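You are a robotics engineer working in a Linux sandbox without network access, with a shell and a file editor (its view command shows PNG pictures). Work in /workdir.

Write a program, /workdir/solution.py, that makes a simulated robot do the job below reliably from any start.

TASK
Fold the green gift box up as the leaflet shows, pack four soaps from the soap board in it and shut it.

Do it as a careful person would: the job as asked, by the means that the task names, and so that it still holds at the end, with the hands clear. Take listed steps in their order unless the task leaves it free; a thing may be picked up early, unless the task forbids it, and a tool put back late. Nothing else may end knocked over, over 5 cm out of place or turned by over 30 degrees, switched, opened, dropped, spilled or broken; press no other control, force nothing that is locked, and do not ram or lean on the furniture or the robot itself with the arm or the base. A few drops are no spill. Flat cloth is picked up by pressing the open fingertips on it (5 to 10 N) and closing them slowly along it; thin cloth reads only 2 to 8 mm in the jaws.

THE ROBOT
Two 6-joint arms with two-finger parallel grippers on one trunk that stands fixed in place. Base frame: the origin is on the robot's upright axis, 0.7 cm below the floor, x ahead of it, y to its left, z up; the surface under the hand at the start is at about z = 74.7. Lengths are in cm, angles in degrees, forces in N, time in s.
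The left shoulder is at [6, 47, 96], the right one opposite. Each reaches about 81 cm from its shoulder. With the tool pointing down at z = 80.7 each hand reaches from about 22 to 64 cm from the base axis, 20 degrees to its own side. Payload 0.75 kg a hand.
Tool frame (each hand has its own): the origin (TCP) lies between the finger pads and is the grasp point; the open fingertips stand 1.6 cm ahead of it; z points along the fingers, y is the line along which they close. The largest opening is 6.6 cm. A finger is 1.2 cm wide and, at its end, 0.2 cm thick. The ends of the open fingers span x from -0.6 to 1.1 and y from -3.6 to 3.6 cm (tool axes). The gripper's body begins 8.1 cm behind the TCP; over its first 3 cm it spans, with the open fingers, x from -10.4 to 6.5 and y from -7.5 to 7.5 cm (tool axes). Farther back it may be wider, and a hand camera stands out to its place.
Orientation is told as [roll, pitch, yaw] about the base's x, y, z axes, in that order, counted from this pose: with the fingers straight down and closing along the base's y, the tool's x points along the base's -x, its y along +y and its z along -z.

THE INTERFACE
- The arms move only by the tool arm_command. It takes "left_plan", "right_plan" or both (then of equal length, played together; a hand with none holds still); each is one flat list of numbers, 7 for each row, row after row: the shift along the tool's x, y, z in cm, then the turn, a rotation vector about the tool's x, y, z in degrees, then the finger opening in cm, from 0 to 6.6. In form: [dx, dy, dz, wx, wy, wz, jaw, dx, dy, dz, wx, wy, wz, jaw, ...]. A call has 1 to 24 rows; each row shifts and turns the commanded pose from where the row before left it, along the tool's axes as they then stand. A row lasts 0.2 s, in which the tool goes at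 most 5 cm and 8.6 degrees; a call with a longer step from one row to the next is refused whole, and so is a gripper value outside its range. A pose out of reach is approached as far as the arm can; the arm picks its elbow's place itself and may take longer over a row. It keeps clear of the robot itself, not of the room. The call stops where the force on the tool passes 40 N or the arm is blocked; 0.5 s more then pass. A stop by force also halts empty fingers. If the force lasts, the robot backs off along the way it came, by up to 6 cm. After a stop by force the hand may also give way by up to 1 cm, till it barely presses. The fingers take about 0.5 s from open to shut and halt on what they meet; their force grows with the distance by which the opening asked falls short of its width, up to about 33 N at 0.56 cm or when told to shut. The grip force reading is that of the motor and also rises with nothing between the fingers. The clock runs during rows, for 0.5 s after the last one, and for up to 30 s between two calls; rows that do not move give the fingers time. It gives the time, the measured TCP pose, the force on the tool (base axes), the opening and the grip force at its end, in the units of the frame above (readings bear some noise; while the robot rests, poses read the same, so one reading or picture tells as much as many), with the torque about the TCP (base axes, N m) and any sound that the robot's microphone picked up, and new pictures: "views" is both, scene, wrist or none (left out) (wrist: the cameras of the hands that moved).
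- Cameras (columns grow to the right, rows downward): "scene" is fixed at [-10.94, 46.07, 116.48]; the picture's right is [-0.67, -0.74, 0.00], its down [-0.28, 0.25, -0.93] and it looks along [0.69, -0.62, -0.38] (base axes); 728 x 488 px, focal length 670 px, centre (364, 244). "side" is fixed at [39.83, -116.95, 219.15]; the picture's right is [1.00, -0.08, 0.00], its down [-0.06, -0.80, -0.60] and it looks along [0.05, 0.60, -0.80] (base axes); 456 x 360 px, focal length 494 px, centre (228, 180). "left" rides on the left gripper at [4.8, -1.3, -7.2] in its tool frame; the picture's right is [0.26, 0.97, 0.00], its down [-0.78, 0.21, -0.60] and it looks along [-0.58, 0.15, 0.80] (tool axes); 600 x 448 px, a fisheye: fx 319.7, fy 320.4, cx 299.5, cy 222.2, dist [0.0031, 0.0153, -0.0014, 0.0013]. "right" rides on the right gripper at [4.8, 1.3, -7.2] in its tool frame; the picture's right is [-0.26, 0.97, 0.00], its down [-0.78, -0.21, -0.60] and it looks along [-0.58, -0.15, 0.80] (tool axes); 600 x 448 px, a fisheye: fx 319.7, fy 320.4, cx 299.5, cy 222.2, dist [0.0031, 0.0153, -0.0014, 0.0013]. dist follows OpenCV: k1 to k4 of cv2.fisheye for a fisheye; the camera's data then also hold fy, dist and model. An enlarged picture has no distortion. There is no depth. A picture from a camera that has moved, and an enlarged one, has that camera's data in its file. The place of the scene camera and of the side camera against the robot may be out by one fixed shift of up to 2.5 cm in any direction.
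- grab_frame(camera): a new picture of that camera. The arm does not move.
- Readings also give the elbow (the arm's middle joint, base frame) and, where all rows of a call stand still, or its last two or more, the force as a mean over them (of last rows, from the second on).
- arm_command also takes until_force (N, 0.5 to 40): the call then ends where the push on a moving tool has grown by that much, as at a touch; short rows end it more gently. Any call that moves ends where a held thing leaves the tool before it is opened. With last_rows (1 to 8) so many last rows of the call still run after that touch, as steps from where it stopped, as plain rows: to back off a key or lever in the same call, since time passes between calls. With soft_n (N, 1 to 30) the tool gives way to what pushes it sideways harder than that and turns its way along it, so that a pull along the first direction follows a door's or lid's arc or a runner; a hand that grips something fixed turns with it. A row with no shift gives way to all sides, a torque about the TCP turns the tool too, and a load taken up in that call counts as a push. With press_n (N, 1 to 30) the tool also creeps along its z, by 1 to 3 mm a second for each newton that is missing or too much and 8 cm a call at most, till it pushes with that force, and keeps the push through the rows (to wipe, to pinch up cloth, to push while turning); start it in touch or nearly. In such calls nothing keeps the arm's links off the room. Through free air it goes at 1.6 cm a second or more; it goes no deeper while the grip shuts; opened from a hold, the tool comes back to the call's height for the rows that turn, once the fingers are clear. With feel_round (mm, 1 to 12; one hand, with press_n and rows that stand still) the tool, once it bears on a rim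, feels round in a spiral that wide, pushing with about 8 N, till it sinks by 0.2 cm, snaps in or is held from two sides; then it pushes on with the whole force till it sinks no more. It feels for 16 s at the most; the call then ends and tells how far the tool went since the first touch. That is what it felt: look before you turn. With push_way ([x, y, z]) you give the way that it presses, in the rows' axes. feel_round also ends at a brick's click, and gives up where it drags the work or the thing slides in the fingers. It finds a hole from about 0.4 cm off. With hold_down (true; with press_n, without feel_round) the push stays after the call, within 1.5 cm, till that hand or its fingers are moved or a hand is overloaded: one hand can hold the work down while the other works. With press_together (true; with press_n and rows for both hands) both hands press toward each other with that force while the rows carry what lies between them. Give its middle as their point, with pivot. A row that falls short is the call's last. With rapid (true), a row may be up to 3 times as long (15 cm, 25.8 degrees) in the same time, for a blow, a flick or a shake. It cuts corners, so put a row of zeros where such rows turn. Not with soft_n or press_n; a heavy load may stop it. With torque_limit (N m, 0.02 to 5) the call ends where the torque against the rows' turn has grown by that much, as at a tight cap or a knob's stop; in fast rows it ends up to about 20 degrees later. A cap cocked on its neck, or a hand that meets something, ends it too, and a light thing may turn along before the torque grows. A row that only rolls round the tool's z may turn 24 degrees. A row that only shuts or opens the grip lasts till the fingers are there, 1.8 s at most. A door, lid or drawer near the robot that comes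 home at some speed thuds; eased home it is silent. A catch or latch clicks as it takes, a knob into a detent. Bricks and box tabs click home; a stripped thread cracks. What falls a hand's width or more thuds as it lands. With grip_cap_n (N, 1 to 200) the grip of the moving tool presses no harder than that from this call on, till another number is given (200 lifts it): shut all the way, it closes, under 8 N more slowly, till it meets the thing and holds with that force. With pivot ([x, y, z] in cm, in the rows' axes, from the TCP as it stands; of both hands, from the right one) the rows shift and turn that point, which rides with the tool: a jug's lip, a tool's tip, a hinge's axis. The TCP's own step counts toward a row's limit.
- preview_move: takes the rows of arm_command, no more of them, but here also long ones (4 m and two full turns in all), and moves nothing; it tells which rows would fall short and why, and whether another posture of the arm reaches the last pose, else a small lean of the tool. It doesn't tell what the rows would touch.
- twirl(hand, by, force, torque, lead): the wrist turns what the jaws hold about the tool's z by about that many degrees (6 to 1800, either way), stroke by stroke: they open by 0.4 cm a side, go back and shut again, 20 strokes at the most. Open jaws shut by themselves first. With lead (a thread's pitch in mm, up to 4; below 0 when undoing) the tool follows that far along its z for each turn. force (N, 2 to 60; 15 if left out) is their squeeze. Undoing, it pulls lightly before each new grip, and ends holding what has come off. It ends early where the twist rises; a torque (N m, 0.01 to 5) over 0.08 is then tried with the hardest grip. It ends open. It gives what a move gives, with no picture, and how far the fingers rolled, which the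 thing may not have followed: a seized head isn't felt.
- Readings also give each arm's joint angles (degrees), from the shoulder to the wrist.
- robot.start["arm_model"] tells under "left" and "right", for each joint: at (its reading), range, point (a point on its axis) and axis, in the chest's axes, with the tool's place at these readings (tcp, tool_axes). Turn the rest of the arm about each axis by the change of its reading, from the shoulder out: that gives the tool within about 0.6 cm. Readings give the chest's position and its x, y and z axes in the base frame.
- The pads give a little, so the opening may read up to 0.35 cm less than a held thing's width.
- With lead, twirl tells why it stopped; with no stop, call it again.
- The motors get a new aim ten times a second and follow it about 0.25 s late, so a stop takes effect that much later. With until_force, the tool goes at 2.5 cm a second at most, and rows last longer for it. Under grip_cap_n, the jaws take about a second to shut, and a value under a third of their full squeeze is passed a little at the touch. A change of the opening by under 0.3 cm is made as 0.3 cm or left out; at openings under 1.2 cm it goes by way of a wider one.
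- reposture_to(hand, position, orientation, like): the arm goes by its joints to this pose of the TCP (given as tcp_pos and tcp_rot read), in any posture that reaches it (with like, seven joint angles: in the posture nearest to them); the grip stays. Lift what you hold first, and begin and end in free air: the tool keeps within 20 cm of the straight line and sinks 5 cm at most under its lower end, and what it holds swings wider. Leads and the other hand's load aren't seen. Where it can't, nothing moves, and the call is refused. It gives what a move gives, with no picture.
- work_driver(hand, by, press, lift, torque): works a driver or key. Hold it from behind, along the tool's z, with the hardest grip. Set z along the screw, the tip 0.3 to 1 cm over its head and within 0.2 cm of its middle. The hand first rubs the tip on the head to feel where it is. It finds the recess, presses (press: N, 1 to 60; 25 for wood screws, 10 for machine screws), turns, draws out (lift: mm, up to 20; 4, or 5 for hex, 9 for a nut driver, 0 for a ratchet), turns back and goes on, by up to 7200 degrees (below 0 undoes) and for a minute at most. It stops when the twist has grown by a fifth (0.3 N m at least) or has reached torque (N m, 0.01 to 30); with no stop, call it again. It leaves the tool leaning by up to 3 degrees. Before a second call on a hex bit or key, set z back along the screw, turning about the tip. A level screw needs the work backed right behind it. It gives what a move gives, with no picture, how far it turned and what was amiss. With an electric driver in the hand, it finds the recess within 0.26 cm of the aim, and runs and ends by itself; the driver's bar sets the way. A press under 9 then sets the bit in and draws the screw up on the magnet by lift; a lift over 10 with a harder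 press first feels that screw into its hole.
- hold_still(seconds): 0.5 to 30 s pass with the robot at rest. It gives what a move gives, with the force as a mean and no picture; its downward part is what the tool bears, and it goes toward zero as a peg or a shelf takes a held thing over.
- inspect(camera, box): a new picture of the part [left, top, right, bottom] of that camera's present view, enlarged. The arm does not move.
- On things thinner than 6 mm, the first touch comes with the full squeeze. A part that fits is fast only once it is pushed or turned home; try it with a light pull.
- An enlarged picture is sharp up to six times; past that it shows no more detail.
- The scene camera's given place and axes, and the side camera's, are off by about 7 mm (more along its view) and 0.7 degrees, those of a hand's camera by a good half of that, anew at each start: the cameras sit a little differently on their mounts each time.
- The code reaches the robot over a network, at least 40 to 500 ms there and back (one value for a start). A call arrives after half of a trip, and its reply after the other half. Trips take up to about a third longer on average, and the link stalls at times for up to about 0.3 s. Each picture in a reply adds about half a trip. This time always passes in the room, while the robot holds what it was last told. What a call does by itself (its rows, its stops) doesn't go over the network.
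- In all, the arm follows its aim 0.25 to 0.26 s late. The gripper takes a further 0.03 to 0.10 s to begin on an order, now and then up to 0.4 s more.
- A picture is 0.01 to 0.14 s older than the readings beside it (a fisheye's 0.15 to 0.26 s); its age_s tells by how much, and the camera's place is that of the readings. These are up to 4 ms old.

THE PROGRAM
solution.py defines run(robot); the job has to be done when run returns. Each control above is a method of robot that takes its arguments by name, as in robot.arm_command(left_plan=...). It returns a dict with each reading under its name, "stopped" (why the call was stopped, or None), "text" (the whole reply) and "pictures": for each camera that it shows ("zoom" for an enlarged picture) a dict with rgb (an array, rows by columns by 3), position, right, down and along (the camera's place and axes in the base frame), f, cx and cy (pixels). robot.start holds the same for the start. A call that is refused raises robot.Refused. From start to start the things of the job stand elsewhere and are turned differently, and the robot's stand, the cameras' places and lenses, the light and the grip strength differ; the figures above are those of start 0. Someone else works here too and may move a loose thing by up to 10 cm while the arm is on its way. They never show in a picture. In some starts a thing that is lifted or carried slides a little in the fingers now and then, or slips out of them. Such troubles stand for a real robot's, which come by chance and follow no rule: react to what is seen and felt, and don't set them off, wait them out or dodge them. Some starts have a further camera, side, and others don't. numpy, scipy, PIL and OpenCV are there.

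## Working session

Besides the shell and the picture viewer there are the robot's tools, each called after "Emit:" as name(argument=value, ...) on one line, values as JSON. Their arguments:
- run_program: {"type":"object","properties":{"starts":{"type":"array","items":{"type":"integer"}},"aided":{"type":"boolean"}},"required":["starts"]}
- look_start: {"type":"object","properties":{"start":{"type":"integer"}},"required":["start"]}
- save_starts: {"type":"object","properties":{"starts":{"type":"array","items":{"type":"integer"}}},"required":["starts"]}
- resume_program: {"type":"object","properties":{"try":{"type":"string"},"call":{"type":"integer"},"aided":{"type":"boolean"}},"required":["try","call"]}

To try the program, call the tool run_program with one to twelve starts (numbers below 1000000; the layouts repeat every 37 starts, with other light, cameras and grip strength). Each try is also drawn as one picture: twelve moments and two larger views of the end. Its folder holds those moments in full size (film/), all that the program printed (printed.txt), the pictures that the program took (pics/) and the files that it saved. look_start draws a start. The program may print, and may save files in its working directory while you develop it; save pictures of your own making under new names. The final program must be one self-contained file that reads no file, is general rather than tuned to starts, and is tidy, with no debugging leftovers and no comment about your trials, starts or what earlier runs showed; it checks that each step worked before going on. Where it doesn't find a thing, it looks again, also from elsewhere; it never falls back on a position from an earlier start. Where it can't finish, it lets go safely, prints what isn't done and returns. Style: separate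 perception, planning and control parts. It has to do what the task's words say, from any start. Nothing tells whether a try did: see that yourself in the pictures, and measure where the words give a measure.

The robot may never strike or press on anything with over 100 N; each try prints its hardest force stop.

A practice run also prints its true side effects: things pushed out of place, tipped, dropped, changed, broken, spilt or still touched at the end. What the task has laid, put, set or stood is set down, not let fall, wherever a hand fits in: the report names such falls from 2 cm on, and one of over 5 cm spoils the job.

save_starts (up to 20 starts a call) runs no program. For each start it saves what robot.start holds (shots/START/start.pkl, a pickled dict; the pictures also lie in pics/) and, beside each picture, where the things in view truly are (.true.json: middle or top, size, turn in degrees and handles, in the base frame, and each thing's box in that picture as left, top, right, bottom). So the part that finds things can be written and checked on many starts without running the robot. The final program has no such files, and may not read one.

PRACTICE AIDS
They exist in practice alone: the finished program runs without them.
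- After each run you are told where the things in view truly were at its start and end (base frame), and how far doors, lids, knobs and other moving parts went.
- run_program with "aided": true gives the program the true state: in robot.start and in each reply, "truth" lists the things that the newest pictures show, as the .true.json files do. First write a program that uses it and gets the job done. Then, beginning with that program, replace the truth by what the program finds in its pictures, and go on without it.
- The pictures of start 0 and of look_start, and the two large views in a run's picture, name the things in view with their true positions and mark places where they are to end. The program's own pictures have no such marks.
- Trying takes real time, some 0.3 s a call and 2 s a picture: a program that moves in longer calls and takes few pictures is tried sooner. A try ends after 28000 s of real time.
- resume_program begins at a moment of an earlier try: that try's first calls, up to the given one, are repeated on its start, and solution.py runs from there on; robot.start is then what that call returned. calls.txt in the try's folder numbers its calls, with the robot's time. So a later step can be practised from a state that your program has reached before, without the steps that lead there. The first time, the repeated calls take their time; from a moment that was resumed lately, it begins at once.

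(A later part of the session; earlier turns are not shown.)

```bash
cd /workdir && cat src/45_strokes.py
```

```text
# ======================================================================================
# Planning: strokes (each gives the phases of one hand's motion, in the box's frame)
# ======================================================================================

CARRY = 7.5


def ahead(v, z, u=0.0):
    return np.array([u, v, z])


def pin(box, point, force, lean, heading, spin):
    """Hold the card down with the shut fingers."""
    R = leaning([cosd(heading), sind(heading), 0], lean) @ turn(EZ * (heading + spin)) @ DOWN
    on = touch(R, np.add(point, EZ * 0.25))
    return [Phase([raised(on, 9), raised(on, 1.5)], touching=False),
            Phase([on, touch(R, np.add(point, EZ * 0.25), force=-EZ * force)]),
            Phase([on, withdrawn(raised(on, 1), 10)])]


def lift(box, name, top, flip, lean, along=0.0):
    """Bend a panel up with one hand: one fingertip pins the card inside the crease, the other raises the edge.

    Card springs back, so it takes three strokes: two that pinch the edge and one that
    pushes the face, and this one goes on to the angle top and stays there for a while.
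    The hand turns upright before it leaves, which frees a fingertip that has dug in.
    """
    panel, angle = PANELS[name], box.folds[name]
    width = ((panel.corners - panel.pivot[:2]) @ panel.outward[:2]).max()
    span = width * cosd(angle)
    roomy = max(WIDE - 0.8 - span, (WIDE - span) / 2)
    inset = min(roomy + 0.5 * (angle > 55), 0.45 if name == "inner" else width - 0.6)
    start, force, cap = (-2.4, 20, 13) if angle < 5 else (-1, 16 if angle < 25 else 12, 9)
    level = turn(panel.outward * lean) @ upright(flip * panel.outward)
    grip_height = width * sind(angle - start) - inset * sind(start)

    def slope(tilt):
        return np.degrees(np.arcsin(min(1, (grip_height + inset * sind(tilt)) / width)))

    def gap(tilt):
        return min(WIDE, width * cosd(slope(tilt)) + inset * cosd(tilt))

    def way(tilt, jaw=WIDE, height=0.0, push=0.0, squeeze=0.0, inside=inset):
        point = panel.pivot + panel.axis * along - panel.outward * inside + EZ * (0.1 + height + 0.6 * abs(sind(lean)))
        return touch(turn(panel.axis * tilt) @ level, point, -flip, min(WIDE, jaw), -EZ * push, squeeze)

    end = max([8] + [tilt for tilt in range(45) if tilt + slope(tilt) <= top])
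    if angle > 40:
        start = 1
    entry, tilts = min(inset, roomy - 0.5 * (angle > 25)), np.linspace(start, end, 8)
    phases = [Phase([way(start, height=8, inside=entry), way(start, height=max(1.2, grip_height - 1.5), inside=entry),
                     way(start, height=0.9)], touching=False),
              Phase([way(start), way(start, push=force)])]
    if angle > 40:
        phases += [Phase([way(t, gap(t) + 0.2, push=force) for t in tilts], grip=8)]
    else:
        phases += [Phase([way(start, gap(start), push=force, squeeze=s) for s in (0, 0.8)], grip=cap),
                   Phase([way(t, gap(t), push=force, squeeze=1) for t in tilts[1:]])]
    if top > 135 and slope(end) > 48:
        left = 180 - min(top, 132 + np.degrees(np.arcsin(0.7 * inset / width)))
        jaw = (inset * sind(left) - CARD / 2) / sind(end + left)
        phases += [Phase([way(end, jaw + more, push=8) for more in (0.8, 0, 0)], 0.3, 20, pause=7)]
    else:
        phases += [Phase([way(end, gap(end) + 0.4, push=5)], 0.2)]
    return phases + [Phase([way(end, phases[-1].ways[-1].jaw, push=1), way(end, push=1)], 0.25),
                     Phase([way(t, push=3) for t in np.linspace(end, 8, 5)], 1),
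                     Phase([way(8, height=1), way(5, height=8)], touching=False)]


def swing_ear(box, name, flip, lean):
    """Take an ear by its faces from above, bend it far in, wait, and bring it back square."""
    _, s, t = name
    start, side = box.folds[name], box.folds["side", s]

    def way(angle, jaw=0.0):
        def ear_pose(ahead_by):
            return box.folded({name: angle, ("side", s): max(side, min(88, side + ahead_by + (angle - start) / 3))}).poses[name]
        grasp = np.c_[np.cross(flip * EZ, -s * EX), flip * EZ, -s * EX]
        R = ear_pose(14)[:3, :3] @ turn(EZ * lean * s * t) @ grasp
        return touch(R, apply(ear_pose(0), [s * 12.6, t * 11.3, 0]), 0, jaw)

    loose = way(91, 2.5)
    return [Phase([withdrawn(way(start, 4), 8), way(start, 4)], touching=False),
            Phase([way(start)], grip=15),
            Phase([way(a) for a in np.linspace(start, 152, 20)], pause=7),
            Phase([way(a) for a in np.linspace(152, 91, 9)]),
            Phase([loose]),
            Phase([withdrawn(loose, 8)], touching=False)]


def roll_front(box, u, flip, ease):
    """Raise the front wall by its bent inner wall, then turn the inner wall over with the upper finger.

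    A wall that has been rolled before and has sprung back is raised by the lower finger instead.
    """
    def way(v, z, jaw=0.0, force=(0, 0, 0), lean=42):
        return touch(leaning(EY, lean) @ upright(flip * EY), ahead(v, z, u), -flip, jaw, force)

    def over(angle):
        v, z = np.interp(angle, [60, 90], [8.6, 8.25]) - 3.7 * sind(angle), 6.1 + 3.7 * cosd(angle)
        return way(v, z, (8.5 + 0.04 * z - v) / (cosd(42) + 0.04 * sind(42)), -EZ * min(7, (angle - 60) / 3))

    def arc(elevation, jaw):
        radius, along = np.interp(elevation, [17, 45, 108], [9.0, 7.7, 8.2]), ahead(-sind(elevation), cosd(elevation))
        return way(FRONT_Y + radius * cosd(elevation), radius * sind(elevation), jaw, 4 * along,
                   42 - ease * max(0, 1 - elevation / 50))

    edge = FRONT_Y + WALL + 6.3 * cosd(min(40, box.folds["inner"])) + 1
    approach = [way(edge + 1, 8, lean=42 - ease), way(edge, 1, lean=42 - ease)]
    rising = [arc(*step) for step in zip(np.linspace(8, 108, 12), np.clip(np.arange(12) - 4, 0, 4.6))]
    if box.folds["top"] + box.folds["inner"] > 70:
        v, z = FRONT_Y - 3.4 + 5.2 * cosd(box.folds["front"]), 3.1 + 5.0 * sind(box.folds["front"])
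        approach, rising = [way(v + 7, z + 6, 4.6), way(v + 4.5, z, 4.6)], [way(v, z, 4.6), rising[-1]]
    end = Way(*over(112)[:2])
    clear = moved(shift(0, 0.4, 3.5), end._replace(jaw=end.jaw + 0.6))
    return [Phase(approach, touching=False),
            Phase(rising, 1),
            Phase([over(a) for a in (60, 70, 80, 90, 100, 112, 112)], 0.25),
            Phase([end, clear, withdrawn(clear, 5)], 1)]


def squeeze_front(box, u, flip, lean):
    """Straddle the half-turned inner wall and the front wall, and bring them together."""
    R = leaning(EX * u, lean) @ upright(flip * EY)

    def way(angle, force=None, more=0.0):
        radius = np.interp(angle, [130, 170], [3.8, 4.7])
        v = np.interp(angle, [120, 180], [8.3, 7.3]) - radius * sind(angle)
        outer = np.interp(angle, [120, 160], [8.8, 8.4])
        push = 5 + 14 * sind(angle) if force is None else force
        return touch(R, ahead(v, 6 + radius * cosd(angle), u), -flip, outer - v + more, -EZ * push)

    near, loose = way(110, 0, 1.2), way(180, 0)._replace(jaw=WIDE)
    return [Phase([raised(near, 7), raised(near, 1.5)], touching=False),
            Phase([near, way(115, 6, 0.3), way(125, 12), way(125, 12)], 0.4, 40),
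            Phase([way(a) for a in (132, 140, 148, 156, 164, 172, 180, 180)], 0.3),
            Phase([way(180, 0), loose, loose, raised(loose, 9)])]


def press_ridge(box, u, flip, lean, force):
    """Press on the ridge of the front wall with the back of a finger."""
    R = leaning(EY, lean) @ upright(flip * EY)
    tip = ahead(7.6, 6.2, u) - 1.3 * ahead(sind(lean + 27), cosd(lean + 27))
    on = touch(R, tip)
    return [Phase([withdrawn(raised(on, 4), 4), raised(on, 1.5)], touching=False),
            Phase([on, touch(R, tip, force=-EZ * force)]),
            Phase([on, raised(on, 1.5), withdrawn(raised(on, 2), 7)])]


def raise_back(box, s, flip, lean):
    """Lift the lid by one of its wings, which starts the back wall's crease."""
    def way(angle, jaw=0.0, force=0.0):
        R = leaning(EY, 0.6 * angle - 15 - lean) @ leaning(-s * EX, 14) @ upright(flip * EX)
        point = apply(box.folded({"back": angle}).poses["lid"], [s * (WING_X - 0.4), -22.3, 2.4])
        return touch(R, point, 0, jaw, force * ahead(sind(angle - 20), cosd(angle - 20)))

    start, loose = box.folds["back"], way(32, 4.5)
    return [Phase([withdrawn(way(start, 5), 7), way(start, 5)], touching=False),
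            Phase([way(start)], grip=7),
            Phase([way(a, force=4) for a in np.linspace(start, 56, 10)], 1.5, pause=3),
            Phase([way(a) for a in np.linspace(56, 32, 4)]),
            Phase([loose]),
            Phase([withdrawn(loose, 8)], touching=False)]


def behind_lid(box, back, lid, radius, distance):
    return apply(box.folded({"back": back, "lid": lid}).poses["lid"], [0, -FRONT_Y - WALL - radius, -distance])


def push_lid(box, states, spin):
    """Push the lid from behind through these angles of back wall and lid; the last ones let it come back."""
    def way(back, lid, distance=0.35):
        R = leaning(-EY, np.interp(back + lid, [90, 170], [45, 20])) @ turn(EZ * spin) @ DOWN
        return touch(R, behind_lid(box, back, lid, 13, distance))

    now = box.folds["back"], box.folds["lid"]
    peak = int(np.argmax(np.sum(states, 1)))
    before = moved(shift(y=-6 if sum(now) < 30 else -4), way(*now, 2.35))
    after = moved(shift(y=-3), way(*states[-1], 2.35))
    return [Phase([raised(before, 9), before], touching=False),
            Phase([way(*now)] + [way(*state) for state in states[:peak + 1] if sum(state) > sum(now)], 1.2, pause=4),
            Phase([way(*state) for state in states[peak + 1:]] + [after], 1.5)]


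def cup_lid(box, flip):
    """Hold the lid half shut with one finger while the other backs the back wall, then follow it down."""
    def way(back, lid, distance=0.2, force=8.0):
        tip = behind_lid(box, back, lid, 4.5, distance)
        _, v, z = tip - ahead(-8.35, 4.2)
        lean = 45 if lid < 50 else min(45, atand(z, v))
        push = force * (back > 80) * ahead(sind(back + lid), cosd(back + lid))
        return touch(leaning(-EY, lean) @ upright(flip * EY), tip, flip, 5.4 if lid < 57 else v / cosd(lean), push)

    back, lid = min(box.folds["back"], 70), min(box.folds["lid"], 45)
    before, end = way(back, lid, 2.2), way(90, 86, force=0)
    return [Phase([moved(shift(0, -4, 4), before), before], touching=False),
            Phase([way(back, lid), way(70, lid + 4), way(89, lid + 6), way(89, 50), way(89, 58), way(89, 58)], 0.8),
            Phase([way(89, a) for a in (62, 67, 73, 78)], 0.5),
            Phase([way(89, 80), way(90, 86, force=5), way(90, 86, force=5)], 0.5),
            Phase([end, moved(shift(0, -3, 9), end)])]


def tuck_flap(box, flip, lean):
    """Bend the flap of the half-shut lid in and lead it behind the inner wall."""
    R = leaning(EY, 45 + lean) @ upright(flip * EX)

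    def way(v, z):
        return touch(R, ahead(v, z), 0, 3)

    def on_flap(lid, flap, distance=0.4, force=7.0):
        radius = np.interp(lid, [68, 76], [3.5, 2.8])
        pose_of_flap = box.folded({"back": 89, "lid": lid, "flap": flap}).poses["flap"]
        return touch(R, apply(pose_of_flap, [0, FLAP_Y - radius, -distance]), 0, 3, force * ahead(-1, -0.3))

    lid, flap = np.clip(box.folds["lid"], 56, 66), min(box.folds["flap"], 100)
    return [Phase([way(15, 14), on_flap(lid, flap, 4, 0), on_flap(lid, flap, 1.8, 0)], touching=False),
            Phase([on_flap(lid, flap, force=0)] + [on_flap(lid, a) for a in (*np.linspace(flap, 104, 6)[1:], 104)], 0.4),
            Phase([on_flap(a, 104) for a in (68, 72, 76, 76)], 0.4),
            Phase([way(9, 7.2), way(14, 12)], 1)]


def grasp(soap, flip, lean, skew=0, cant=0):
    """Take a soap across its middle; skew and cant are for one that is hard to reach. Played backwards, this sets it down."""
    R = turn(EZ * skew) @ turn(EX * cant) @ turn(EY * lean) @ upright(flip * EY)
    height = 0.6 + 0.6 * abs(sind(lean)) + 0.8 * abs(sind(cant))
    held, wide = (touch(R, EZ * height, 0, jaw) for jaw in (0, WIDE if skew else soap.size[1] + 1.6))
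    return [Phase([withdrawn(raised(wide, 2.5), 6), raised(wide, 2.5)], touching=False),
            Phase([wide], 1),
            Phase([held], grip=12),
            Phase([raised(held, CARRY)], 1.5)]


def set_down(box, slot, flip, lean):
    frame = box.frame @ shift(*slot, CARD / 2)
    return placed_phases(frame, grasp(Soap(frame, SOAP), flip, lean))


def dragging(hold, motions):
    """Waypoints that take a hold along these motions, pulling against the friction that its own push makes."""
    ways = [moved(motion, hold) for motion in motions]
    if not hold.wrench.any():
        return [raised(way, 0.25) for way in ways] + ways[-1:]
    pull = unit(ways[-1].pose[:3, 3] - hold.pose[:3, 3]) * -0.35 * hold.wrench[2]
    return [pushing(way, pull) for way in ways + ways[-1:]] + ways[-1:] * 2


def drag_wall(box, name, along, flip, lean):
    """Take a standing wall by its faces."""
    panel, T = PANELS[name], box.poses[name]
    R = T[:3, :3] @ turn(EZ * lean) @ turn(panel.axis * -90) @ upright(flip * panel.outward)
    held = touch(R, apply(T, panel.pivot + panel.axis * along + panel.outward * 3.3))
    loose = held._replace(jaw=4)
    return [Phase([withdrawn(loose, 8), loose], touching=False),
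            Phase([held], grip=12),
            Phase([loose]),
            Phase([withdrawn(loose, 8)], touching=False)]
```

```bash
cd /workdir && cat src/70_job.py src/48_plans.py
```

```text
# ======================================================================================
# The job
# ======================================================================================

class Job:
    """The steps of the leaflet, each repeated until the cameras show that it has worked."""

    def __init__(self, robot):
        self.cell = Cell(robot)
        self.driver = self.cell.driver
        self.slots, self.loose, self.served = [], [], set()

    @property
    def folds(self):
        return self.cell.box.folds

    def steps(self):
        """What there is to do, in its order: a description, a method and its arguments."""
        return [("find the blank", self.survey),
                *[("raise the sides", self.bend, ("side", s), 172, 83, 72) for s in (1, -1)],
                *[("fold the ears in", self.fold_ear, ("ear", s, t)) for t in (1, -1) for s in (1, -1)],
                ("crease the inner wall", self.bend, "inner", 72, 24, 18),
                ("roll the front wall over and lock it", self.lock_front),
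                ("crease the lid's flap", self.bend, "flap", 114, 48, 35),
                *[("fold the lid's wings", self.bend, ("wing", s), 176, 89, 84) for s in (1, -1)],
                ("raise the back wall", self.fold_back),
                ("pack the soaps", self.pack),
                ("shut the lid", self.shut_lid)]

    def achieve(self, done, plans, act, attempts):
        """Plan and act until a condition holds."""
        for _ in range(attempts):
            try:
                if done():
                    return
                act(*self.cell.prepare(plans(self.cell.box)))
            except Moved:
                self.cell.let_go()
            except Upset:
                self.cell.recover()
        if not done():
            raise Failed("it did not work")

    def work_crease(self, name, wanted, least, plans, act):
        """Bring a crease to the least angle that will do, and then twice try for the one wanted."""
        for goal, attempts in ((least, 12), (wanted, 2), (least, 3)):
            with suppress(Failed):
                self.achieve(lambda: self.folds[name] >= goal, plans, act, attempts)
        if self.folds[name] < least:
            raise Failed("the card does not stay folded")

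    def survey(self):
        for _ in range(3):
            with suppress(Upset):
                return self.cell.survey()
        raise GiveUp("it is not to be seen")

    def hold(self, move, force=None):
        """Pin the card down; gives the phases that let it go."""
        phases = self.cell.begin(move)
        self.driver.play(move.hand, phases[:2])
        if force:
            self.driver.bear_down(move.hand, force)
        return phases[2:]

    def bend(self, name, top, wanted, least):
        def act(move):
            phases, angle = self.cell.begin(move), self.folds[name]
            self.cell.expect(name, angle + 18 if angle < 28 else wanted + 4, max(0, angle - 12), min(112, 35 + 2.5 * angle))
            for panel in PANELS.values():
                if panel.parent == name and angle > 40:
                    self.cell.expect(panel.name, self.folds[panel.name], -45, 12)
            self.cell.finish(move.hand, phases)
            self.cell.look(move.hand)

        self.work_crease(name, wanted, least, lambda box: bend_plans(box, name, top), act)

    def fold_ear(self, name, wanted=81):
        def act(holder, swing):
            release = self.hold(holder, 10)
            phases = self.cell.begin(swing)
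            self.cell.expect(name, 86, -45, 110)
            self.cell.finish(swing.hand, phases)
            self.cell.finish(holder.hand, release)
            self.cell.look(*HANDS)

        self.work_crease(name, wanted, 70, lambda box: ear_plans(box, name), act)

    def roll_over(self, holder, roll):
        """Raise the front wall against the holder and turn the inner wall over; gives the phases that let go."""
        cell, driver = self.cell, self.driver
        release = self.hold(holder, 22)
        rolling = cell.begin(roll)
        driver.play(roll.hand, rolling[:1])
        driver.accompany(roll.hand, rolling[1], pushing(cell.arms[holder.hand].way, 6 * cell.box.frame[:3, 1]))
        driver.bear_down(holder.hand, 21)
        cell.box = cell.box.folded({crease: max(angle, self.folds[crease]) for crease, angle in RAISED.items()})
        cell.expect("front", 83, 66, 94)
        cell.look(*HANDS)
        rolling = cell.phases(roll)
        driver.play(roll.hand, rolling[2:3])
        cell.box = cell.box.folded(ROLLED)
        cell.finish(holder.hand, release)
        return rolling[3:]

    def latch(self, holder, roll, squeeze, press):
        """Roll the front wall, close its two layers and push on its ridge until both tabs click home."""
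        cell, driver = self.cell, self.driver
        enough = driver.clicks + 2
        try:
            release = self.roll_over(holder, roll)
            squeezing = cell.begin(squeeze)
            driver.play(squeeze.hand, squeezing[:2])
            cell.finish(roll.hand, release)
            release, inward = self.hold(press, 20), pose(None, -0.6 * cell.box.frame[:3, 1])
            driver.accompany(squeeze.hand, squeezing[2], moved(inward, cell.arms[press.hand].way))
            cell.box = cell.box.folded(LOCKED)
            for force in (24, 27, 30, 32, 32, 32):
                if driver.clicks < enough:
                    driver.bear_down(press.hand, force)
                    driver.pinch(squeeze.hand)
            cell.finish(press.hand, placed_phases(inward, release))
            cell.finish(squeeze.hand, squeezing[3:])
        finally:
            if driver.clicks < enough:
                for crease, angle in SPRUNG.items():
                    cell.expect(crease, angle, 0, 96)
        cell.look(*HANDS)

    def lock_front(self):
        for s in (1, -1):
            self.fold_ear(("ear", s, 1), 74)
        self.achieve(lambda: sum(self.folds[crease] for crease in SPRUNG) > 245, front_plans, self.latch, 7)
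        self.cell.box, self.cell.fast = self.cell.box.folded(LOCKED), tuple(LOCKED)

    def fold_back(self):
        def start(holder, raising):
            release = self.hold(holder, 18)
            phases = self.cell.begin(raising)
            self.cell.expect("back", 14, 0, 45)
            self.cell.finish(raising.hand, phases)
            self.cell.finish(holder.hand, release)
            self.cell.look(*HANDS)

        def push(holder, pusher):
            release = self.hold(holder, 18)
            phases = self.cell.begin(pusher)
            self.cell.expect("back", 45, 9, 75)
            self.cell.expect("lid", 2, -6, 24)
            self.cell.finish(pusher.hand, phases)
            self.cell.finish(holder.hand, release)
            self.cell.look(*HANDS)

        self.achieve(lambda: self.folds["back"] > 8, raise_plans, start, 4)
        self.achieve(lambda: self.folds["back"] > 34, back_plans, push, 3)

    def pick_up(self, soap, hand, choice):
        """Take a soap; gives the frame at which it lay."""
        cell, phases = self.cell, grasp(soap, **choice)
        cell.park(other_hand(hand))
        cell.travel(hand, moved(soap.frame, phases[0].ways[0]))
        frame = cell.see_soap(hand, soap).frame
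        if np.dot(separation(frame, soap.frame), [1, 0.1]) > 3:
            raise Upset("a soap has been moved")
        cell.engaged.append(hand)
        phases = placed_phases(frame, phases)
        self.driver.play(hand, phases[:3])
        if not -0.6 < cell.arms[hand].gap - soap.size[1] < (1.1 if "skew" in choice else 0.6):
            raise Upset("the soap is not held as it should be")
        self.driver.carrying = True
        self.driver.play(hand, phases[3:])
        return frame

    def put_down(self, soap, hand, choice):
        _, _, (held,), (above,) = (phase.ways for phase in placed_phases(soap.frame, grasp(soap, **choice)))
        self.cell.travel(hand, above)
        self.driver.move(hand, [raised(held, 2.5), held, held, held], 1)
        if self.cell.arms[hand].height_above_way() > 1.3:
            self.driver.move(hand, [above], 1.5)
            raise Upset("something is in the soap's way")
        self.driver.carrying = False
        loose = held._replace(jaw=soap.size[1] + 0.85)
        self.cell.finish(hand, [Phase([loose]), Phase([raised(loose, CARRY)], 1, touching=False)])

    def carry(self, soap, carry, into_box):
        """Take a soap to a place, or back if something is amiss; gives it as it then lies."""
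        cell, (hand, place, choice), before = self.cell, carry, self.cell.box.frame
        origin = self.pick_up(soap, hand, choice)
        try:
            cell.travel(hand, moved(place, grasp(soap, **choice)[-1].ways[-1]))
            cell.look_again(hand)
            soap = soap.placed(cell.box.frame @ inverse(before) @ place if into_box else place)
            self.put_down(soap, hand, choice)
        except Upset:
            if self.driver.carrying:
                self.put_down(soap.placed(origin), hand, choice)
            raise
        return soap

    def pack(self):
        def done():
            self.slots, self.loose = sort_soaps(self.cell.look_for_soaps(), self.cell.box, self.served)
            return not self.slots

        def act(*_):
            for k, (soap, slot) in enumerate(zip(self.loose, self.slots)):
                vacated = [s.frame for s in self.loose[:k] if separation(s.frame, self.cell.box.frame)[0] > 15]
                carries = self.cell.planner.carries(soap, slot, self.cell.box, self.loose[k + 1:], vacated)
                for carry in carries:
                    soap = self.carry(soap, carry, carry is carries[-1])
                if carries:
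                    self.served.add(slot)

        self.achieve(done, packing_plans, act, 12)

    def tuck_lid(self, holder, push, cup, tuck, press):
        """Bring the lid over, lead its flap in behind the front wall and press it down."""
        cell, driver = self.cell, self.driver
        release = self.hold(holder, 15)
        if self.folds["lid"] < 16:
            phases = cell.begin(push)
            cell.expect("back", 45, 20, 90)
            cell.expect("lid", 24, 0, 60)
            cell.finish(push.hand, phases)
            cell.look(push.hand)
        try:
            cupping = cell.begin(cup)
            driver.play(cup.hand, cupping[:2])
            cell.box = cell.box.folded(HALF_SHUT)
            cell.expect("lid", 61, 40, 76)
            cell.finish(holder.hand, release)
            tucking = cell.begin(tuck)
            driver.play(tuck.hand, tucking[:2])
            driver.follow({tuck.hand: tucking[2].ways, cup.hand: cupping[2].ways}, 0.4)
            caught = cell.arms[tuck.hand].height_above_way() > 1.2
            cell.finish(tuck.hand, tucking[3:])
            if caught:
                raise Upset("the flap has caught on the front wall")
            driver.play(cup.hand, cupping[3:4])
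            cell.box = cell.box.folded(SHUT)
            release = self.hold(press)
            driver.wait(8)
            cell.finish(cup.hand, cupping[4:])
            cell.park(cup.hand)
            cell.finish(press.hand, release)
        finally:
            for crease, least in (("back", 25), ("lid", 9), ("flap", 20)):
                cell.expect(crease, 88, least, 93)
        cell.let_go()
        cell.look_around()

    def shut_lid(self):
        def press_home(press):
            release = self.hold(press)
            self.driver.wait(15)
            self.cell.finish(press.hand, release)
            self.cell.expect("lid", 88, 50, 93)
            self.cell.look_around()

        def closure():
            return self.folds["back"] + self.folds["lid"]

        self.achieve(lambda: closure() > 160, lid_plans, self.tuck_lid, 5)
        self.achieve(lambda: closure() > 172, closing_plans, press_home, 3)


def run(robot):
    job = Job(robot)
    steps = job.steps()
    try:
        while steps:
            steps[0][1](*steps[0][2:])
            steps.pop(0)
    except (GiveUp, Upset, robot.Refused) as reason:
        print(f"Could not {steps[0][0]}: {reason}. Not done: {', '.join(dict.fromkeys(step[0] for step in steps))}.")
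    if job.cell.planner:
        job.cell.let_go()
# ======================================================================================
# Planning: the ways in which each step can be done
# ======================================================================================

RAISED = {"front": 83, "top": 10, "inner": 55}
ROLLED = {"front": 88, "top": 12, "inner": 102}
SPRUNG = {"front": 52, "top": 32, "inner": 72}
LOCKED = {"front": 90, "top": 90, "inner": 90, **{c: 89 for s in (1, -1) for c in (("side", s), ("ear", s, 1))}}
HALF_SHUT = {"back": 89, "lid": 61}
SHUT = dict.fromkeys(CREASES, 90)
SLOTS = [(u, v) for v in (-3.3, 2.5) for u in (4.1, -4.1)]


def pinning(hand, box, points, force, later=(), leans=(15, 32, 50)):
    headings = [OUTWARD[hand] * heading for heading in (100, 70, 130, 40, 160)]
    return Part(hand, pin, box, later, point=[(*point, 0)[:3] for point in points], force=force, lean=list(leans),
                heading=headings, spin=[180, 90, 270, 0])


def drag_plans(box):
    """Ways to slide the box, each with the most that it can turn it."""
    walls = [name for name in (("side", 1), ("side", -1), "front") if box.folds[name] > 70]
    if walls:
        for hand in HANDS:
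            yield Plan(Part(hand, drag_wall, box, name=walls, along=[0, -3, 3], flip=FLIPS, lean=[0, -20, 20, -40, 40]),
                       supported=False), 180
    yield Plan(pinning("right", box, [(0, -3), (4, 0), (-4, -4)], 8), supported=False), 3
    if box.folds["inner"] < 5:
        yield Plan(pinning("left", box, [(0, 17)], 8), pinning("right", box, [(0, -3), (0, -20)], 8), supported=False), 180


def bend_plans(box, name, top):
    along = [0, -3, 3] if name[0] == "side" else [0]
    return [Plan(Part(hand, lift, box, name=name, top=top, flip=FLIPS, lean=[0, -12, 12, -25, 25], along=along))
            for hand in HANDS]


def ear_plans(box, name):
    later = [{name: 80}, {name: 150}]
    return [Plan(pinning(other_hand(hand), box, points, 12, later),
                 Part(hand, swing_ear, box, name=name, flip=FLIPS, lean=[0, -15, 15, -30, 30]))
            for hand, points in (("right", [(-5 * name[1], 17), (-5 * name[1], 11)]), ("left", [(-4 * name[1], -20)]))]


def front_plans(box):
    rolled, locked = box.folded(ROLLED), box.folded(LOCKED)
    return [Plan(pinning("right", box, [(-4 * s, -4)], 22, leans=(5, 15, 28)),
                 Part("left", roll_front, box, None, u=-6.5 * s, flip=FLIPS, ease=[0, 15, 30]),
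                 Part("right", squeeze_front, rolled, u=6.5 * s, flip=FLIPS, lean=[0, 12, 24]),
                 Part("left", press_ridge, locked, u=-6 * s, flip=FLIPS, lean=[50, 58], force=22))
            for s in (1, -1)]


def raise_plans(box):
    return [Plan(pinning("left", box, [(-4, 0), (4, 0)], 20, [{"back": 56}], (10, 20, 30)),
                 Part("right", raise_back, box, s=[1, -1], flip=FLIPS, lean=[0, -12, 12, 24]))]


def back_plans(box):
    states = ((25, 2), (40, 4), (55, 6), (70, 8), (89, 10), (70, 6), (48, 2))
    return [Plan(pinning("left", box, [(-4, 0), (4, 0)], 20, [{"back": 89, "lid": 10}], (20, 30, 40)),
                 Part("right", push_lid, box, None, states=states, spin=[0, 90, 180, 270]))]


def packing_plans(box):
    """The right hand has to reach every slot, and both hands a spot before the box at which soaps can change hands."""
    slots = [Part("right", set_down, box, None, slot=slot, flip=FLIPS, lean=[0, -12, 12]) for slot in SLOTS]
    return [Plan(*slots, *[Part(hand, set_down, box, slot=(u, 17), flip=FLIPS, lean=[0, -12, 12]) for hand in HANDS],
                 together=False) for u in (-8, 0, 8)]


def sort_soaps(soaps, box, served):
    """The slots that are still to be filled, and the soaps for them, the nearest first.

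    Only a soap in a slot that has been served counts as packed.
    """
    def fills(soap, slot):
        corners = apply(inverse(box.frame), soap.corners())
        inside = (np.abs(corners[:, :2] - [0, -0.6]) < [8.7, 7.4]).all()
        return inside and (np.abs(corners[:, :2] - slot) < SOAP[:2] / 2 + [2, 1.2]).all()

    loose = [soap for soap in soaps if not any(fills(soap, slot) for slot in served)]
    return ([slot for slot in SLOTS if slot not in served or not any(fills(soap, slot) for soap in soaps)],
            sorted(loose, key=lambda soap: separation(soap.frame, box.frame)[0]))


def lid_pressing(box):
    return pinning("left", box.folded(SHUT), [(0, 5.5, WALL)], 2, leans=(30, 45))


def lid_plans(box):
    states = (60, 4), (75, 8), (89, 12), (89, 28), (89, 44), (89, 58), (89, 40), (70, 30), (50, 25)
    later = [{"back": 89, "lid": lid} for lid in (30, 45, 62)]
    return [Plan(Part("left", press_ridge, box, later, u=[0, -4, 4], flip=FLIPS, lean=[50, 58], force=16),
                 Part("right", push_lid, box, None, states=states, spin=[0, 90, 180, 270]),
                 Part("right", cup_lid, box.folded({"back": 45, "lid": 24}), None, flip=FLIPS),
                 Part("left", tuck_flap, box.folded(HALF_SHUT), None, flip=FLIPS, lean=[0, 10, -10]),
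                 lid_pressing(box))]


def closing_plans(box):
    return [Plan(lid_pressing(box))]
```

```bash
cd /workdir && cat src/50_arm.py src/60_driver.py src/65_cell.py
```

```text
# ======================================================================================
# Control: the arms
# ======================================================================================

MOST_ROWS = 24


class Arm:
    """Turns true tool poses into rows, allowing for encoder offsets, sag and friction.

    A joint trails its command by a fixed play against its last motion. A Kalman filter
    learns that play, the sag and the error of the assumed commanded pose from free moves.
    """

    PLAY = np.array([0.2, 1.15, 0.3, 0.13, 0.32, 0.25])
    SAG = np.array([0.0, 0.55, 0.3, 0.0, 0.0, 0.0])
    STIFFNESS = np.array([2.5, 7.0, 4.5, 1.2, 2.0, 0.6])
    NOISE = np.array([0.07, 0.17, 0.17, 0.12, 0.17, 0.2])

    def __init__(self, start, hand):
        self.hand = hand
        self.kin = Kinematics(start, hand)
        self.offset = np.zeros(6)
        self.read(start)
        self.aim = self.joints.copy()
        self.jaw = float(np.clip(self.gap, 0, WIDE))
        self.heading, self.wrench = np.zeros(6), np.zeros(6)
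        self.commanded = self.kin.forward(self.joints - self.SAG)
        self.anchor = self.commanded[:3, 3].copy()
        self.trail = deque(maxlen=MOST_ROWS)
        self.state = np.r_[np.zeros(6), self.PLAY, self.SAG]
        self.spread = np.diag(np.r_[[0.2] * 6, self.PLAY * 0.25, 0.05, 0.3, 0.2, 0.1, 0.1, 0.1] ** 2)

    def read(self, reply):
        name = self.hand + "_"
        R = Rotation.from_euler("xyz", reply[name + "tcp_rot"], degrees=True).as_matrix() @ DOWN
        self.reading = pose(R, reply[name + "tcp_pos"])
        q = np.array(reply[name + "joint angles"])[Kinematics.JOINTS] * self.kin.sign
        J = self.kin.jacobian(q)[:3]
        miss = self.reading[:3, 3] - self.kin.forward(q)[:3, 3]
        self.joints = q + J.T @ np.linalg.solve(J @ J.T + 0.01 * np.eye(3), miss)
        self.gap = reply[name + "finger_gap"]
        self.force = np.array(reply[name + "wrist_force"])

    @property
    def pose(self):
        """Where the tool truly is."""
        return self.kin.forward(self.joints + self.offset)

    @property
    def way(self):
        """The waypoint that the tool was last sent to."""
        return Way(self.kin.forward(self.aim + self.offset), self.jaw, self.wrench)

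    def height_above_way(self):
        return self.pose[2, 3] - self.way.pose[2, 3]

    def _lag_model(self, q):
        arm = self.kin.forward(q)[:3, 3] - self.anchor
        carry = np.eye(6)
        carry[:3, 3:] = np.radians(np.cross(np.eye(3), arm)).T
        J = self.kin.jacobian(q)
        to_joints = np.linalg.solve(J.T @ J + 1e-3 * np.eye(6), J.T)
        return np.c_[to_joints @ carry, -np.diag(self.heading), np.eye(6)]

    def row(self, way):
        """The row that truly brings the tool to a waypoint, pushing with its wrench (N, N cm)."""
        q, wrench = self.kin.solve(way.pose) - self.offset, way.wrench
        J = self.kin.jacobian(q)
        strain = (np.degrees(wrench[:3] @ J[:3]) + wrench[3:] @ J[3:]) / 100 / self.STIFFNESS
        self.heading = np.clip(self.heading + (q - self.aim) / 0.12, -1, 1)
        self.heading = np.clip(self.heading + 2 * strain / (0.25 + 0.25 * self.PLAY), -1, 1)
        self.aim, self.jaw, self.wrench = q, float(np.clip(way.jaw, 0, WIDE)), wrench
        step = inverse(self.commanded) @ self.kin.forward(q + strain - self._lag_model(q) @ self.state)
        move, spin = step[:3, 3], turn_vector(step[:3, :3])
        move = move * min(1, 4.95 / (length(move) + 1e-9))
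        spin = spin * min(1, 8.55 / (length(spin) + 1e-9))
        self.commanded = self.commanded @ pose(turn(spin), move)
        self.trail.append((self.commanded, self.aim, self.heading, self.jaw, self.wrench))
        return [float(x) for x in (*move, *spin, self.jaw)]

    def learn(self):
        """Update the lag model after a move that ended in free air."""
        H = self._lag_model(self.aim)
        noise = self.NOISE + self.PLAY * (1 - np.abs(self.heading))
        self.spread += np.diag(np.r_[[0] * 12, self.NOISE * 0.15] ** 2)
        expected = H @ self.spread @ H.T + np.diag(noise ** 2)
        gain, most = self.spread @ H.T @ np.linalg.inv(expected), 3.5 * np.sqrt(np.diag(expected))
        self.state += gain @ np.clip(self.joints - self.aim, -most, most)
        self.spread -= gain @ H @ self.spread

    def fall_short(self, dropped):
        """Note that a row fell a little short and that so many after it were dropped."""
        self.commanded, self.aim, self.heading, self.jaw, self.wrench = self.trail[-1 - dropped]
        self.spread[:6, :6] += np.eye(6)

    def resynchronise(self):
        """After a stop the commanded pose is known only roughly: start from the readings."""
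        self.aim = self.joints.copy()
        self.heading, self.wrench = np.zeros(6), np.zeros(6)
        self.state[:6] = 0
        self.commanded = self.kin.forward(self.joints - self.state[12:])
        self.anchor = self.commanded[:3, 3].copy()
        self.spread[:6, :] = self.spread[:, :6] = 0
        self.spread[:6, :6] = 4 * np.eye(6)


class Upset(Exception):
    """A motion or a look did not go as planned."""


class Driver:
    """Sends waypoints to the robot and keeps its readings."""

    def __init__(self, robot):
        self.robot = robot
        self.arms = {hand: Arm(robot.start, hand) for hand in HANDS}
        self.cameras = {name: Camera(picture, self.arms.get(name)) for name, picture in robot.start["pictures"].items()}
        self.clicks, self.carrying = 0, False

    def _note(self, reply):
        for arm in self.arms.values():
            arm.read(reply)
        self.clicks += sum(line.count("click") for line in reply["text"].splitlines() if line.startswith("heard"))
        return reply

    def view(self, name):
        view = View(self.cameras[name], self.robot.grab_frame(camera=name)["pictures"][name])
        view.blot(PLATFORM, 2.5)
        for hand, arm in self.arms.items():
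            if hand == name:
                for corners in finger_corners(arm.gap):
                    view.blot_finger(apply(arm.pose, corners))
            else:
                view.blot(arm.kin.skeleton(arm.joints), 6)
                view.blot(hand_skin(Way(arm.pose, arm.gap)), 0.8)
        return view

    def wait(self, seconds):
        self._note(self.robot.hold_still(seconds=seconds))

    def _send(self, rows, grip):
        """Send rows to one hand or both, and tell how many of them were played.

        A stop slackens both arms. Card that gives way in the fingers causes one, too; then the work goes on.
        """
        order = {hand + "_plan": [x for row in rows[hand] for x in row] for hand in rows}
        holds = {hand: [arm.way] * 2 for hand, arm in self.arms.items() if arm.wrench.any()}
        reply = self._note(self.robot.arm_command(**order, **({"grip_cap_n": grip} if grip else {})))
        text, count = reply["text"], max(map(len, rows.values()))
        last = re.search(r"stopped in row (\d+)|row (\d+): the arm would meet", text)
        played = min(count, int(last[1] or last[2])) if last else count
        for hand, arm in self.arms.items():
            if reply["stopped"]:
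                arm.resynchronise()
            elif "out of reach" in text and hand in rows:
                arm.fall_short(count - played)
        shortfall = max(map(float, re.findall(r"short by ([\d.]+) cm", text)), default=0)
        if shortfall > 1.5 or reply["stopped"] and "left the tool" not in text:
            raise Upset("the arm was stopped")
        if reply["stopped"] and self.carrying:
            self.carrying = False
            raise Upset("the soap has slipped out")
        holds = {hand: ways for hand, ways in holds.items() if hand not in rows or played == count}
        if reply["stopped"] and holds:
            self.follow(holds)
        return played

    def set_jaw(self, hand, jaw, grip=None):
        """Move the fingers alone, and wait until they are there."""
        self.arms[hand].jaw = float(jaw)
        self._send({hand: [[0, 0, 0, 0, 0, 0, float(jaw)]]}, grip)

    def pinch(self, hand):
        """Squeeze hard and ease off by degrees, so that the layers between the fingers can slide while they are still shut."""
        for grip in (200, 14, 8, 4):
            self.set_jaw(hand, 0, grip)
            self.wait(2)
        self.set_jaw(hand, 1.5, 200)

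    def follow(self, paths, step=2.5, grip=None):
        """Take one hand or both through equally many waypoints."""
        samples, last = [], [self.arms[hand].way for hand in paths]
        for ways in zip(*paths.values()):
            changes = [(*separation(a.pose, b.pose), length(a.wrench[:3] - b.wrench[:3])) for a, b in zip(last, ways)]
            count = int(np.divide(changes, [step, 8, 5]).max()) + 1
            samples += [[between(a, b, k / count) for a, b in zip(last, ways)] for k in range(1, count + 1)]
            last = ways
        while samples:
            rows = {hand: [self.arms[hand].row(ways[k]) for ways in samples[:MOST_ROWS]] for k, hand in enumerate(paths)}
            samples = samples[max(1, self._send(rows, grip)):]

    def move(self, hand, ways, step=2.5, grip=None, touching=True):
        self.follow({hand: ways if touching else ways + ways[-1:] * 2}, step, grip)
        if not touching:
            self.arms[hand].learn()

    def play(self, hand, phases):
        for phase in phases:
            if len(phase.ways) == 1 and max(separation(self.arms[hand].way.pose, phase.ways[0].pose)) < 0.01:
                self.set_jaw(hand, phase.ways[0].jaw, phase.grip)
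            else:
                self.move(hand, phase.ways, phase.step, phase.grip, phase.touching)
            if phase.pause:
                self.wait(phase.pause)

    def bear_down(self, hand, force):
        """Adjust a hand's push until it reads about this force, unless it sinks in or nears the force stop."""
        arm = self.arms[hand]
        for _ in range(4):
            way, missing = arm.way, min(force - arm.force[2], (36 - length(arm.force)) / 2)
            if -3 < missing < 1.5 or not 0 < -way.wrench[2] < 55 or arm.height_above_way() < -1.3:
                break
            more = min(missing + 2 * np.sign(missing), (36 - length(arm.force)) / 2)
            self.move(hand, [pushing(way, -EZ * more)] * 2)

    def accompany(self, hand, phase, goal):
        """Play a phase while the other hand goes evenly to a waypoint."""
        start, count = self.arms[other_hand(hand)].way, len(phase.ways)
        self.follow({hand: phase.ways, other_hand(hand): [between(start, goal, (k + 1) / count) for k in range(count)]}, phase.step)

    def back_off(self, hand):
        """Stop pushing, loosen the fingers and leave along the tool's axis."""
        arm, self.carrying = self.arms[hand], False
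        for _ in range(3):
            loose = Way(shift(z=0.5 + 2 * abs(arm.pose[2, 1])) @ arm.pose, min(WIDE, arm.gap + 4) if arm.gap > 0.1 else 1.5)
            with suppress(Upset):
                self.move(hand, [Way(arm.pose, min(WIDE, arm.gap)), loose, loose], 0.2)
                self.move(hand, [withdrawn(raised(loose, 2), 7)], 1.5, touching=False)
                return


# ======================================================================================
# Control: looking, getting about and bringing the box within reach
# ======================================================================================

class GiveUp(Exception):
    """The job cannot be finished."""


class Failed(GiveUp):
    """A step has been tried and has not worked."""


class Moved(Upset):
    """The box has been found elsewhere than the plan had it."""


OVERHEAD = 106
OVERVIEWS = [(32, 40, 30), (32, 30, 0), (30, 28, -70), (34, 12, -20), (28, 12, 80)]


def overhead(hand, x=30, y=46, yaw=0):
    s = OUTWARD[hand]
    return Way(pose(turn(EZ * s * yaw) @ DOWN, (x, s * y, OVERHEAD)), WIDE)


class Cell:
    """The robot, with what it knows of the table and the box."""

    def __init__(self, robot):
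        self.driver = Driver(robot)
        self.arms = self.driver.arms
        self.fixed = [name for name in self.driver.cameras if name not in HANDS]
        self.box = self.room = self.planner = None
        self.unsure, self.fast = {}, ()
        self.engaged = []

    def view_from(self, hand, ways):
        self.driver.move(hand, ways, 4, touching=False)
        return self.driver.view(hand)

    def overview(self):
        """Views of the whole table, from both hands high above it and from the fixed cameras."""
        views = []
        for hand in HANDS:
            views += [self.view_from(hand, [overhead(hand, *place)]) for place in OVERVIEWS]
            self.driver.move(hand, [overhead(hand)], 4, touching=False)
        return views + [self.driver.view(name) for name in self.fixed]

    def views_of(self, targets, *wishes):
        """Views of some points from all round, by both hands."""
        views = []
        for hand in HANDS:
            for T in self.planner.vantages(hand, self.driver.cameras[hand].mount, self.card(), targets, *wishes):
                views.append(self.view_from(hand, self.route(hand, Way(T, WIDE))))
            self.park(hand)
        return views

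    def chart(self, views):
        table, (top, heights) = self.box.frame[2, 3] - CARD / 2, map_table(views, self.box)
        for soap in find_soaps(views, Room(table, top, heights), self.box):
            heights = with_soap(heights, soap)
        self.room = Room(table, top, heights)
        self.planner = Planner(self.room, {hand: arm.kin for hand, arm in self.arms.items()})

    def survey(self):
        """Find the blank, calibrate cameras and arms on it and map the table."""
        for hand in sorted(HANDS, key=lambda hand: -abs(self.arms[hand].pose[1, 3])):
            x, y, _ = self.arms[hand].pose[:3, 3]
            self.driver.move(hand, [overhead(hand, min(x, 34), y * OUTWARD[hand]), overhead(hand)], 4, touching=False)
        views = self.views = self.overview()
        self.box = find_blank(views, (45, 0, 74.5), 45)
        if self.box is None:
            raise Upset("no blank in sight")
        self.chart(views)
        views += self.views_of(apply(self.box.frame, list(product((-8, 0, 8), (-24, -12, 0, 12), (0,)))), (15, 33), 9, 10)
        views += [self.driver.view(name) for name in self.fixed]
        blank = find_blank(views, self.box.frame[:3, 3], 12)
        if blank is None or sum(disagrees(view, blank) for view in views) > 1:
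            raise Upset("the blank has been moved")
        self.box = blank
        self.chart(views)
        for camera in self.driver.cameras.values():
            camera.settle()

    def card(self):
        """Points wherever there may be card."""
        guesses = [{c: low + (high - low) * t for c, (low, high) in self.unsure.items()} for t in np.linspace(0, 1, 9)]
        return np.vstack([self.box.surface(1.5), *[self.box.folded(folds).surface(2.5) for folds in guesses if folds]])

    def route(self, hand, goal):
        other = self.arms[other_hand(hand)]
        things = np.vstack([self.card(), hand_skin(other.way), thickened(other.kin.skeleton(other.joints), 5)])
        return self.planner.route(hand, self.arms[hand].way, goal, things)

    def travel(self, hand, goal):
        self.driver.move(hand, self.route(hand, goal), 4, touching=False)

    def park(self, hand):
        if hand not in self.engaged and separation(self.arms[hand].pose, overhead(hand).pose)[0] > 3:
            self.travel(hand, overhead(hand))

    def expect(self, crease, likely, low, high):
        """Note the angles at which a crease may be found at the next look."""
        self.box = self.box.folded({crease: likely})
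        self.unsure[crease] = low, high

    def look(self, *hands, more=()):
        """Find the box again, by the fixed cameras and those of these hands."""
        box = track_box([*more, *map(self.driver.view, (*self.fixed, *hands))], self.box, self.unsure, self.fast)
        if box is None:
            raise Upset("the box is not as expected")
        self.box, self.unsure = box, {}

    def look_again(self, hand):
        """Make sure that the box still lies where the plan has it."""
        before = self.box.frame
        self.look(hand)
        if np.dot(separation(before, self.box.frame), [1, 0.25]) > 2.5:
            raise Moved

    def look_around(self):
        self.look(more=self.views_of(self.box.surface(6), (24, 36), 20, 3))

    def look_for_soaps(self):
        self.let_go()
        views = self.overview() + self.views_of(apply(self.box.frame, [EZ]), (22, 30), 16, 2, 0.93)
        self.look(more=views[-2:])
        return find_soaps(views, self.room, self.box)

    def see_soap(self, hand, soap):
        """A soap as a hand's camera finds it from close above."""
        soap, evidence = fit_soap(soap_votes_beside([self.driver.view(hand)], self.box), soap)
        if evidence < 0.15:
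            raise Upset("a soap is not where it should be")
        return soap

    def let_go(self):
        while self.engaged:
            self.driver.back_off(self.engaged.pop())
        for hand in sorted(HANDS, key=lambda hand: -self.arms[hand].pose[2, 3]):
            with suppress(Upset):
                self.park(hand)

    def recover(self):
        """Let go of everything and find the box anew."""
        for attempt in range(4):
            self.let_go()
            if attempt:
                self.unsure = {**{c: (max(0, a - 45), a + 30) for c, a in self.box.folds.items() if a > 4}, **self.unsure}
            with suppress(Upset):
                return self.look_around()
        raise GiveUp("the box cannot be made out")

    def phases(self, move):
        return placed_phases(self.box.frame, move.stroke(self.box.placed(np.eye(4)), **move.choice))

    def begin(self, move):
        """Bring a hand to a stroke's start, look again from there and give the stroke's phases."""
        self.park(other_hand(move.hand))
        self.travel(move.hand, self.phases(move)[0].ways[0])
        self.look_again(move.hand)
        self.engaged.append(move.hand)
        return self.phases(move)

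    def finish(self, hand, phases):
        """Play the last phases of a stroke."""
        self.driver.play(hand, phases)
        self.engaged.remove(hand)

    def prepare(self, plans):
        """The moves of the best of the plans; the box is first slid to where one of them fits."""
        for attempt in range(7):
            value, moves = self.planner.choose(plans, self.box.frame)
            if value > 1 - attempt / 7:
                return moves
            best, path = self.planner.station(plans, self.box)
            if best < value + 0.3 or len(path) < 2 or not self.slide(path):
                break
        value, moves = self.planner.choose(plans, self.box.frame)
        if value <= 0:
            raise GiveUp("the hands have no room")
        return moves

    def slide(self, path):
        """Slide the box along the start of a path, if the hands can."""
        moves, frames = self.planner.leg(self.box, path, drag_plans(self.box))
        if not moves:
            return False
        endings = {}
        for move in moves:
            phases = self.begin(move)
            self.driver.play(move.hand, phases[:2])
            endings[move.hand] = phases[2:]
        motions = [frame @ inverse(frames[0]) for frame in frames]
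        self.driver.follow({hand: dragging(self.arms[hand].way, motions) for hand in endings}, 0.8)
        self.box = self.box.placed(motions[-1] @ self.box.frame)
        for hand, phases in endings.items():
            self.finish(hand, placed_phases(motions[-1], phases))
        self.look(*endings)
        return True
```

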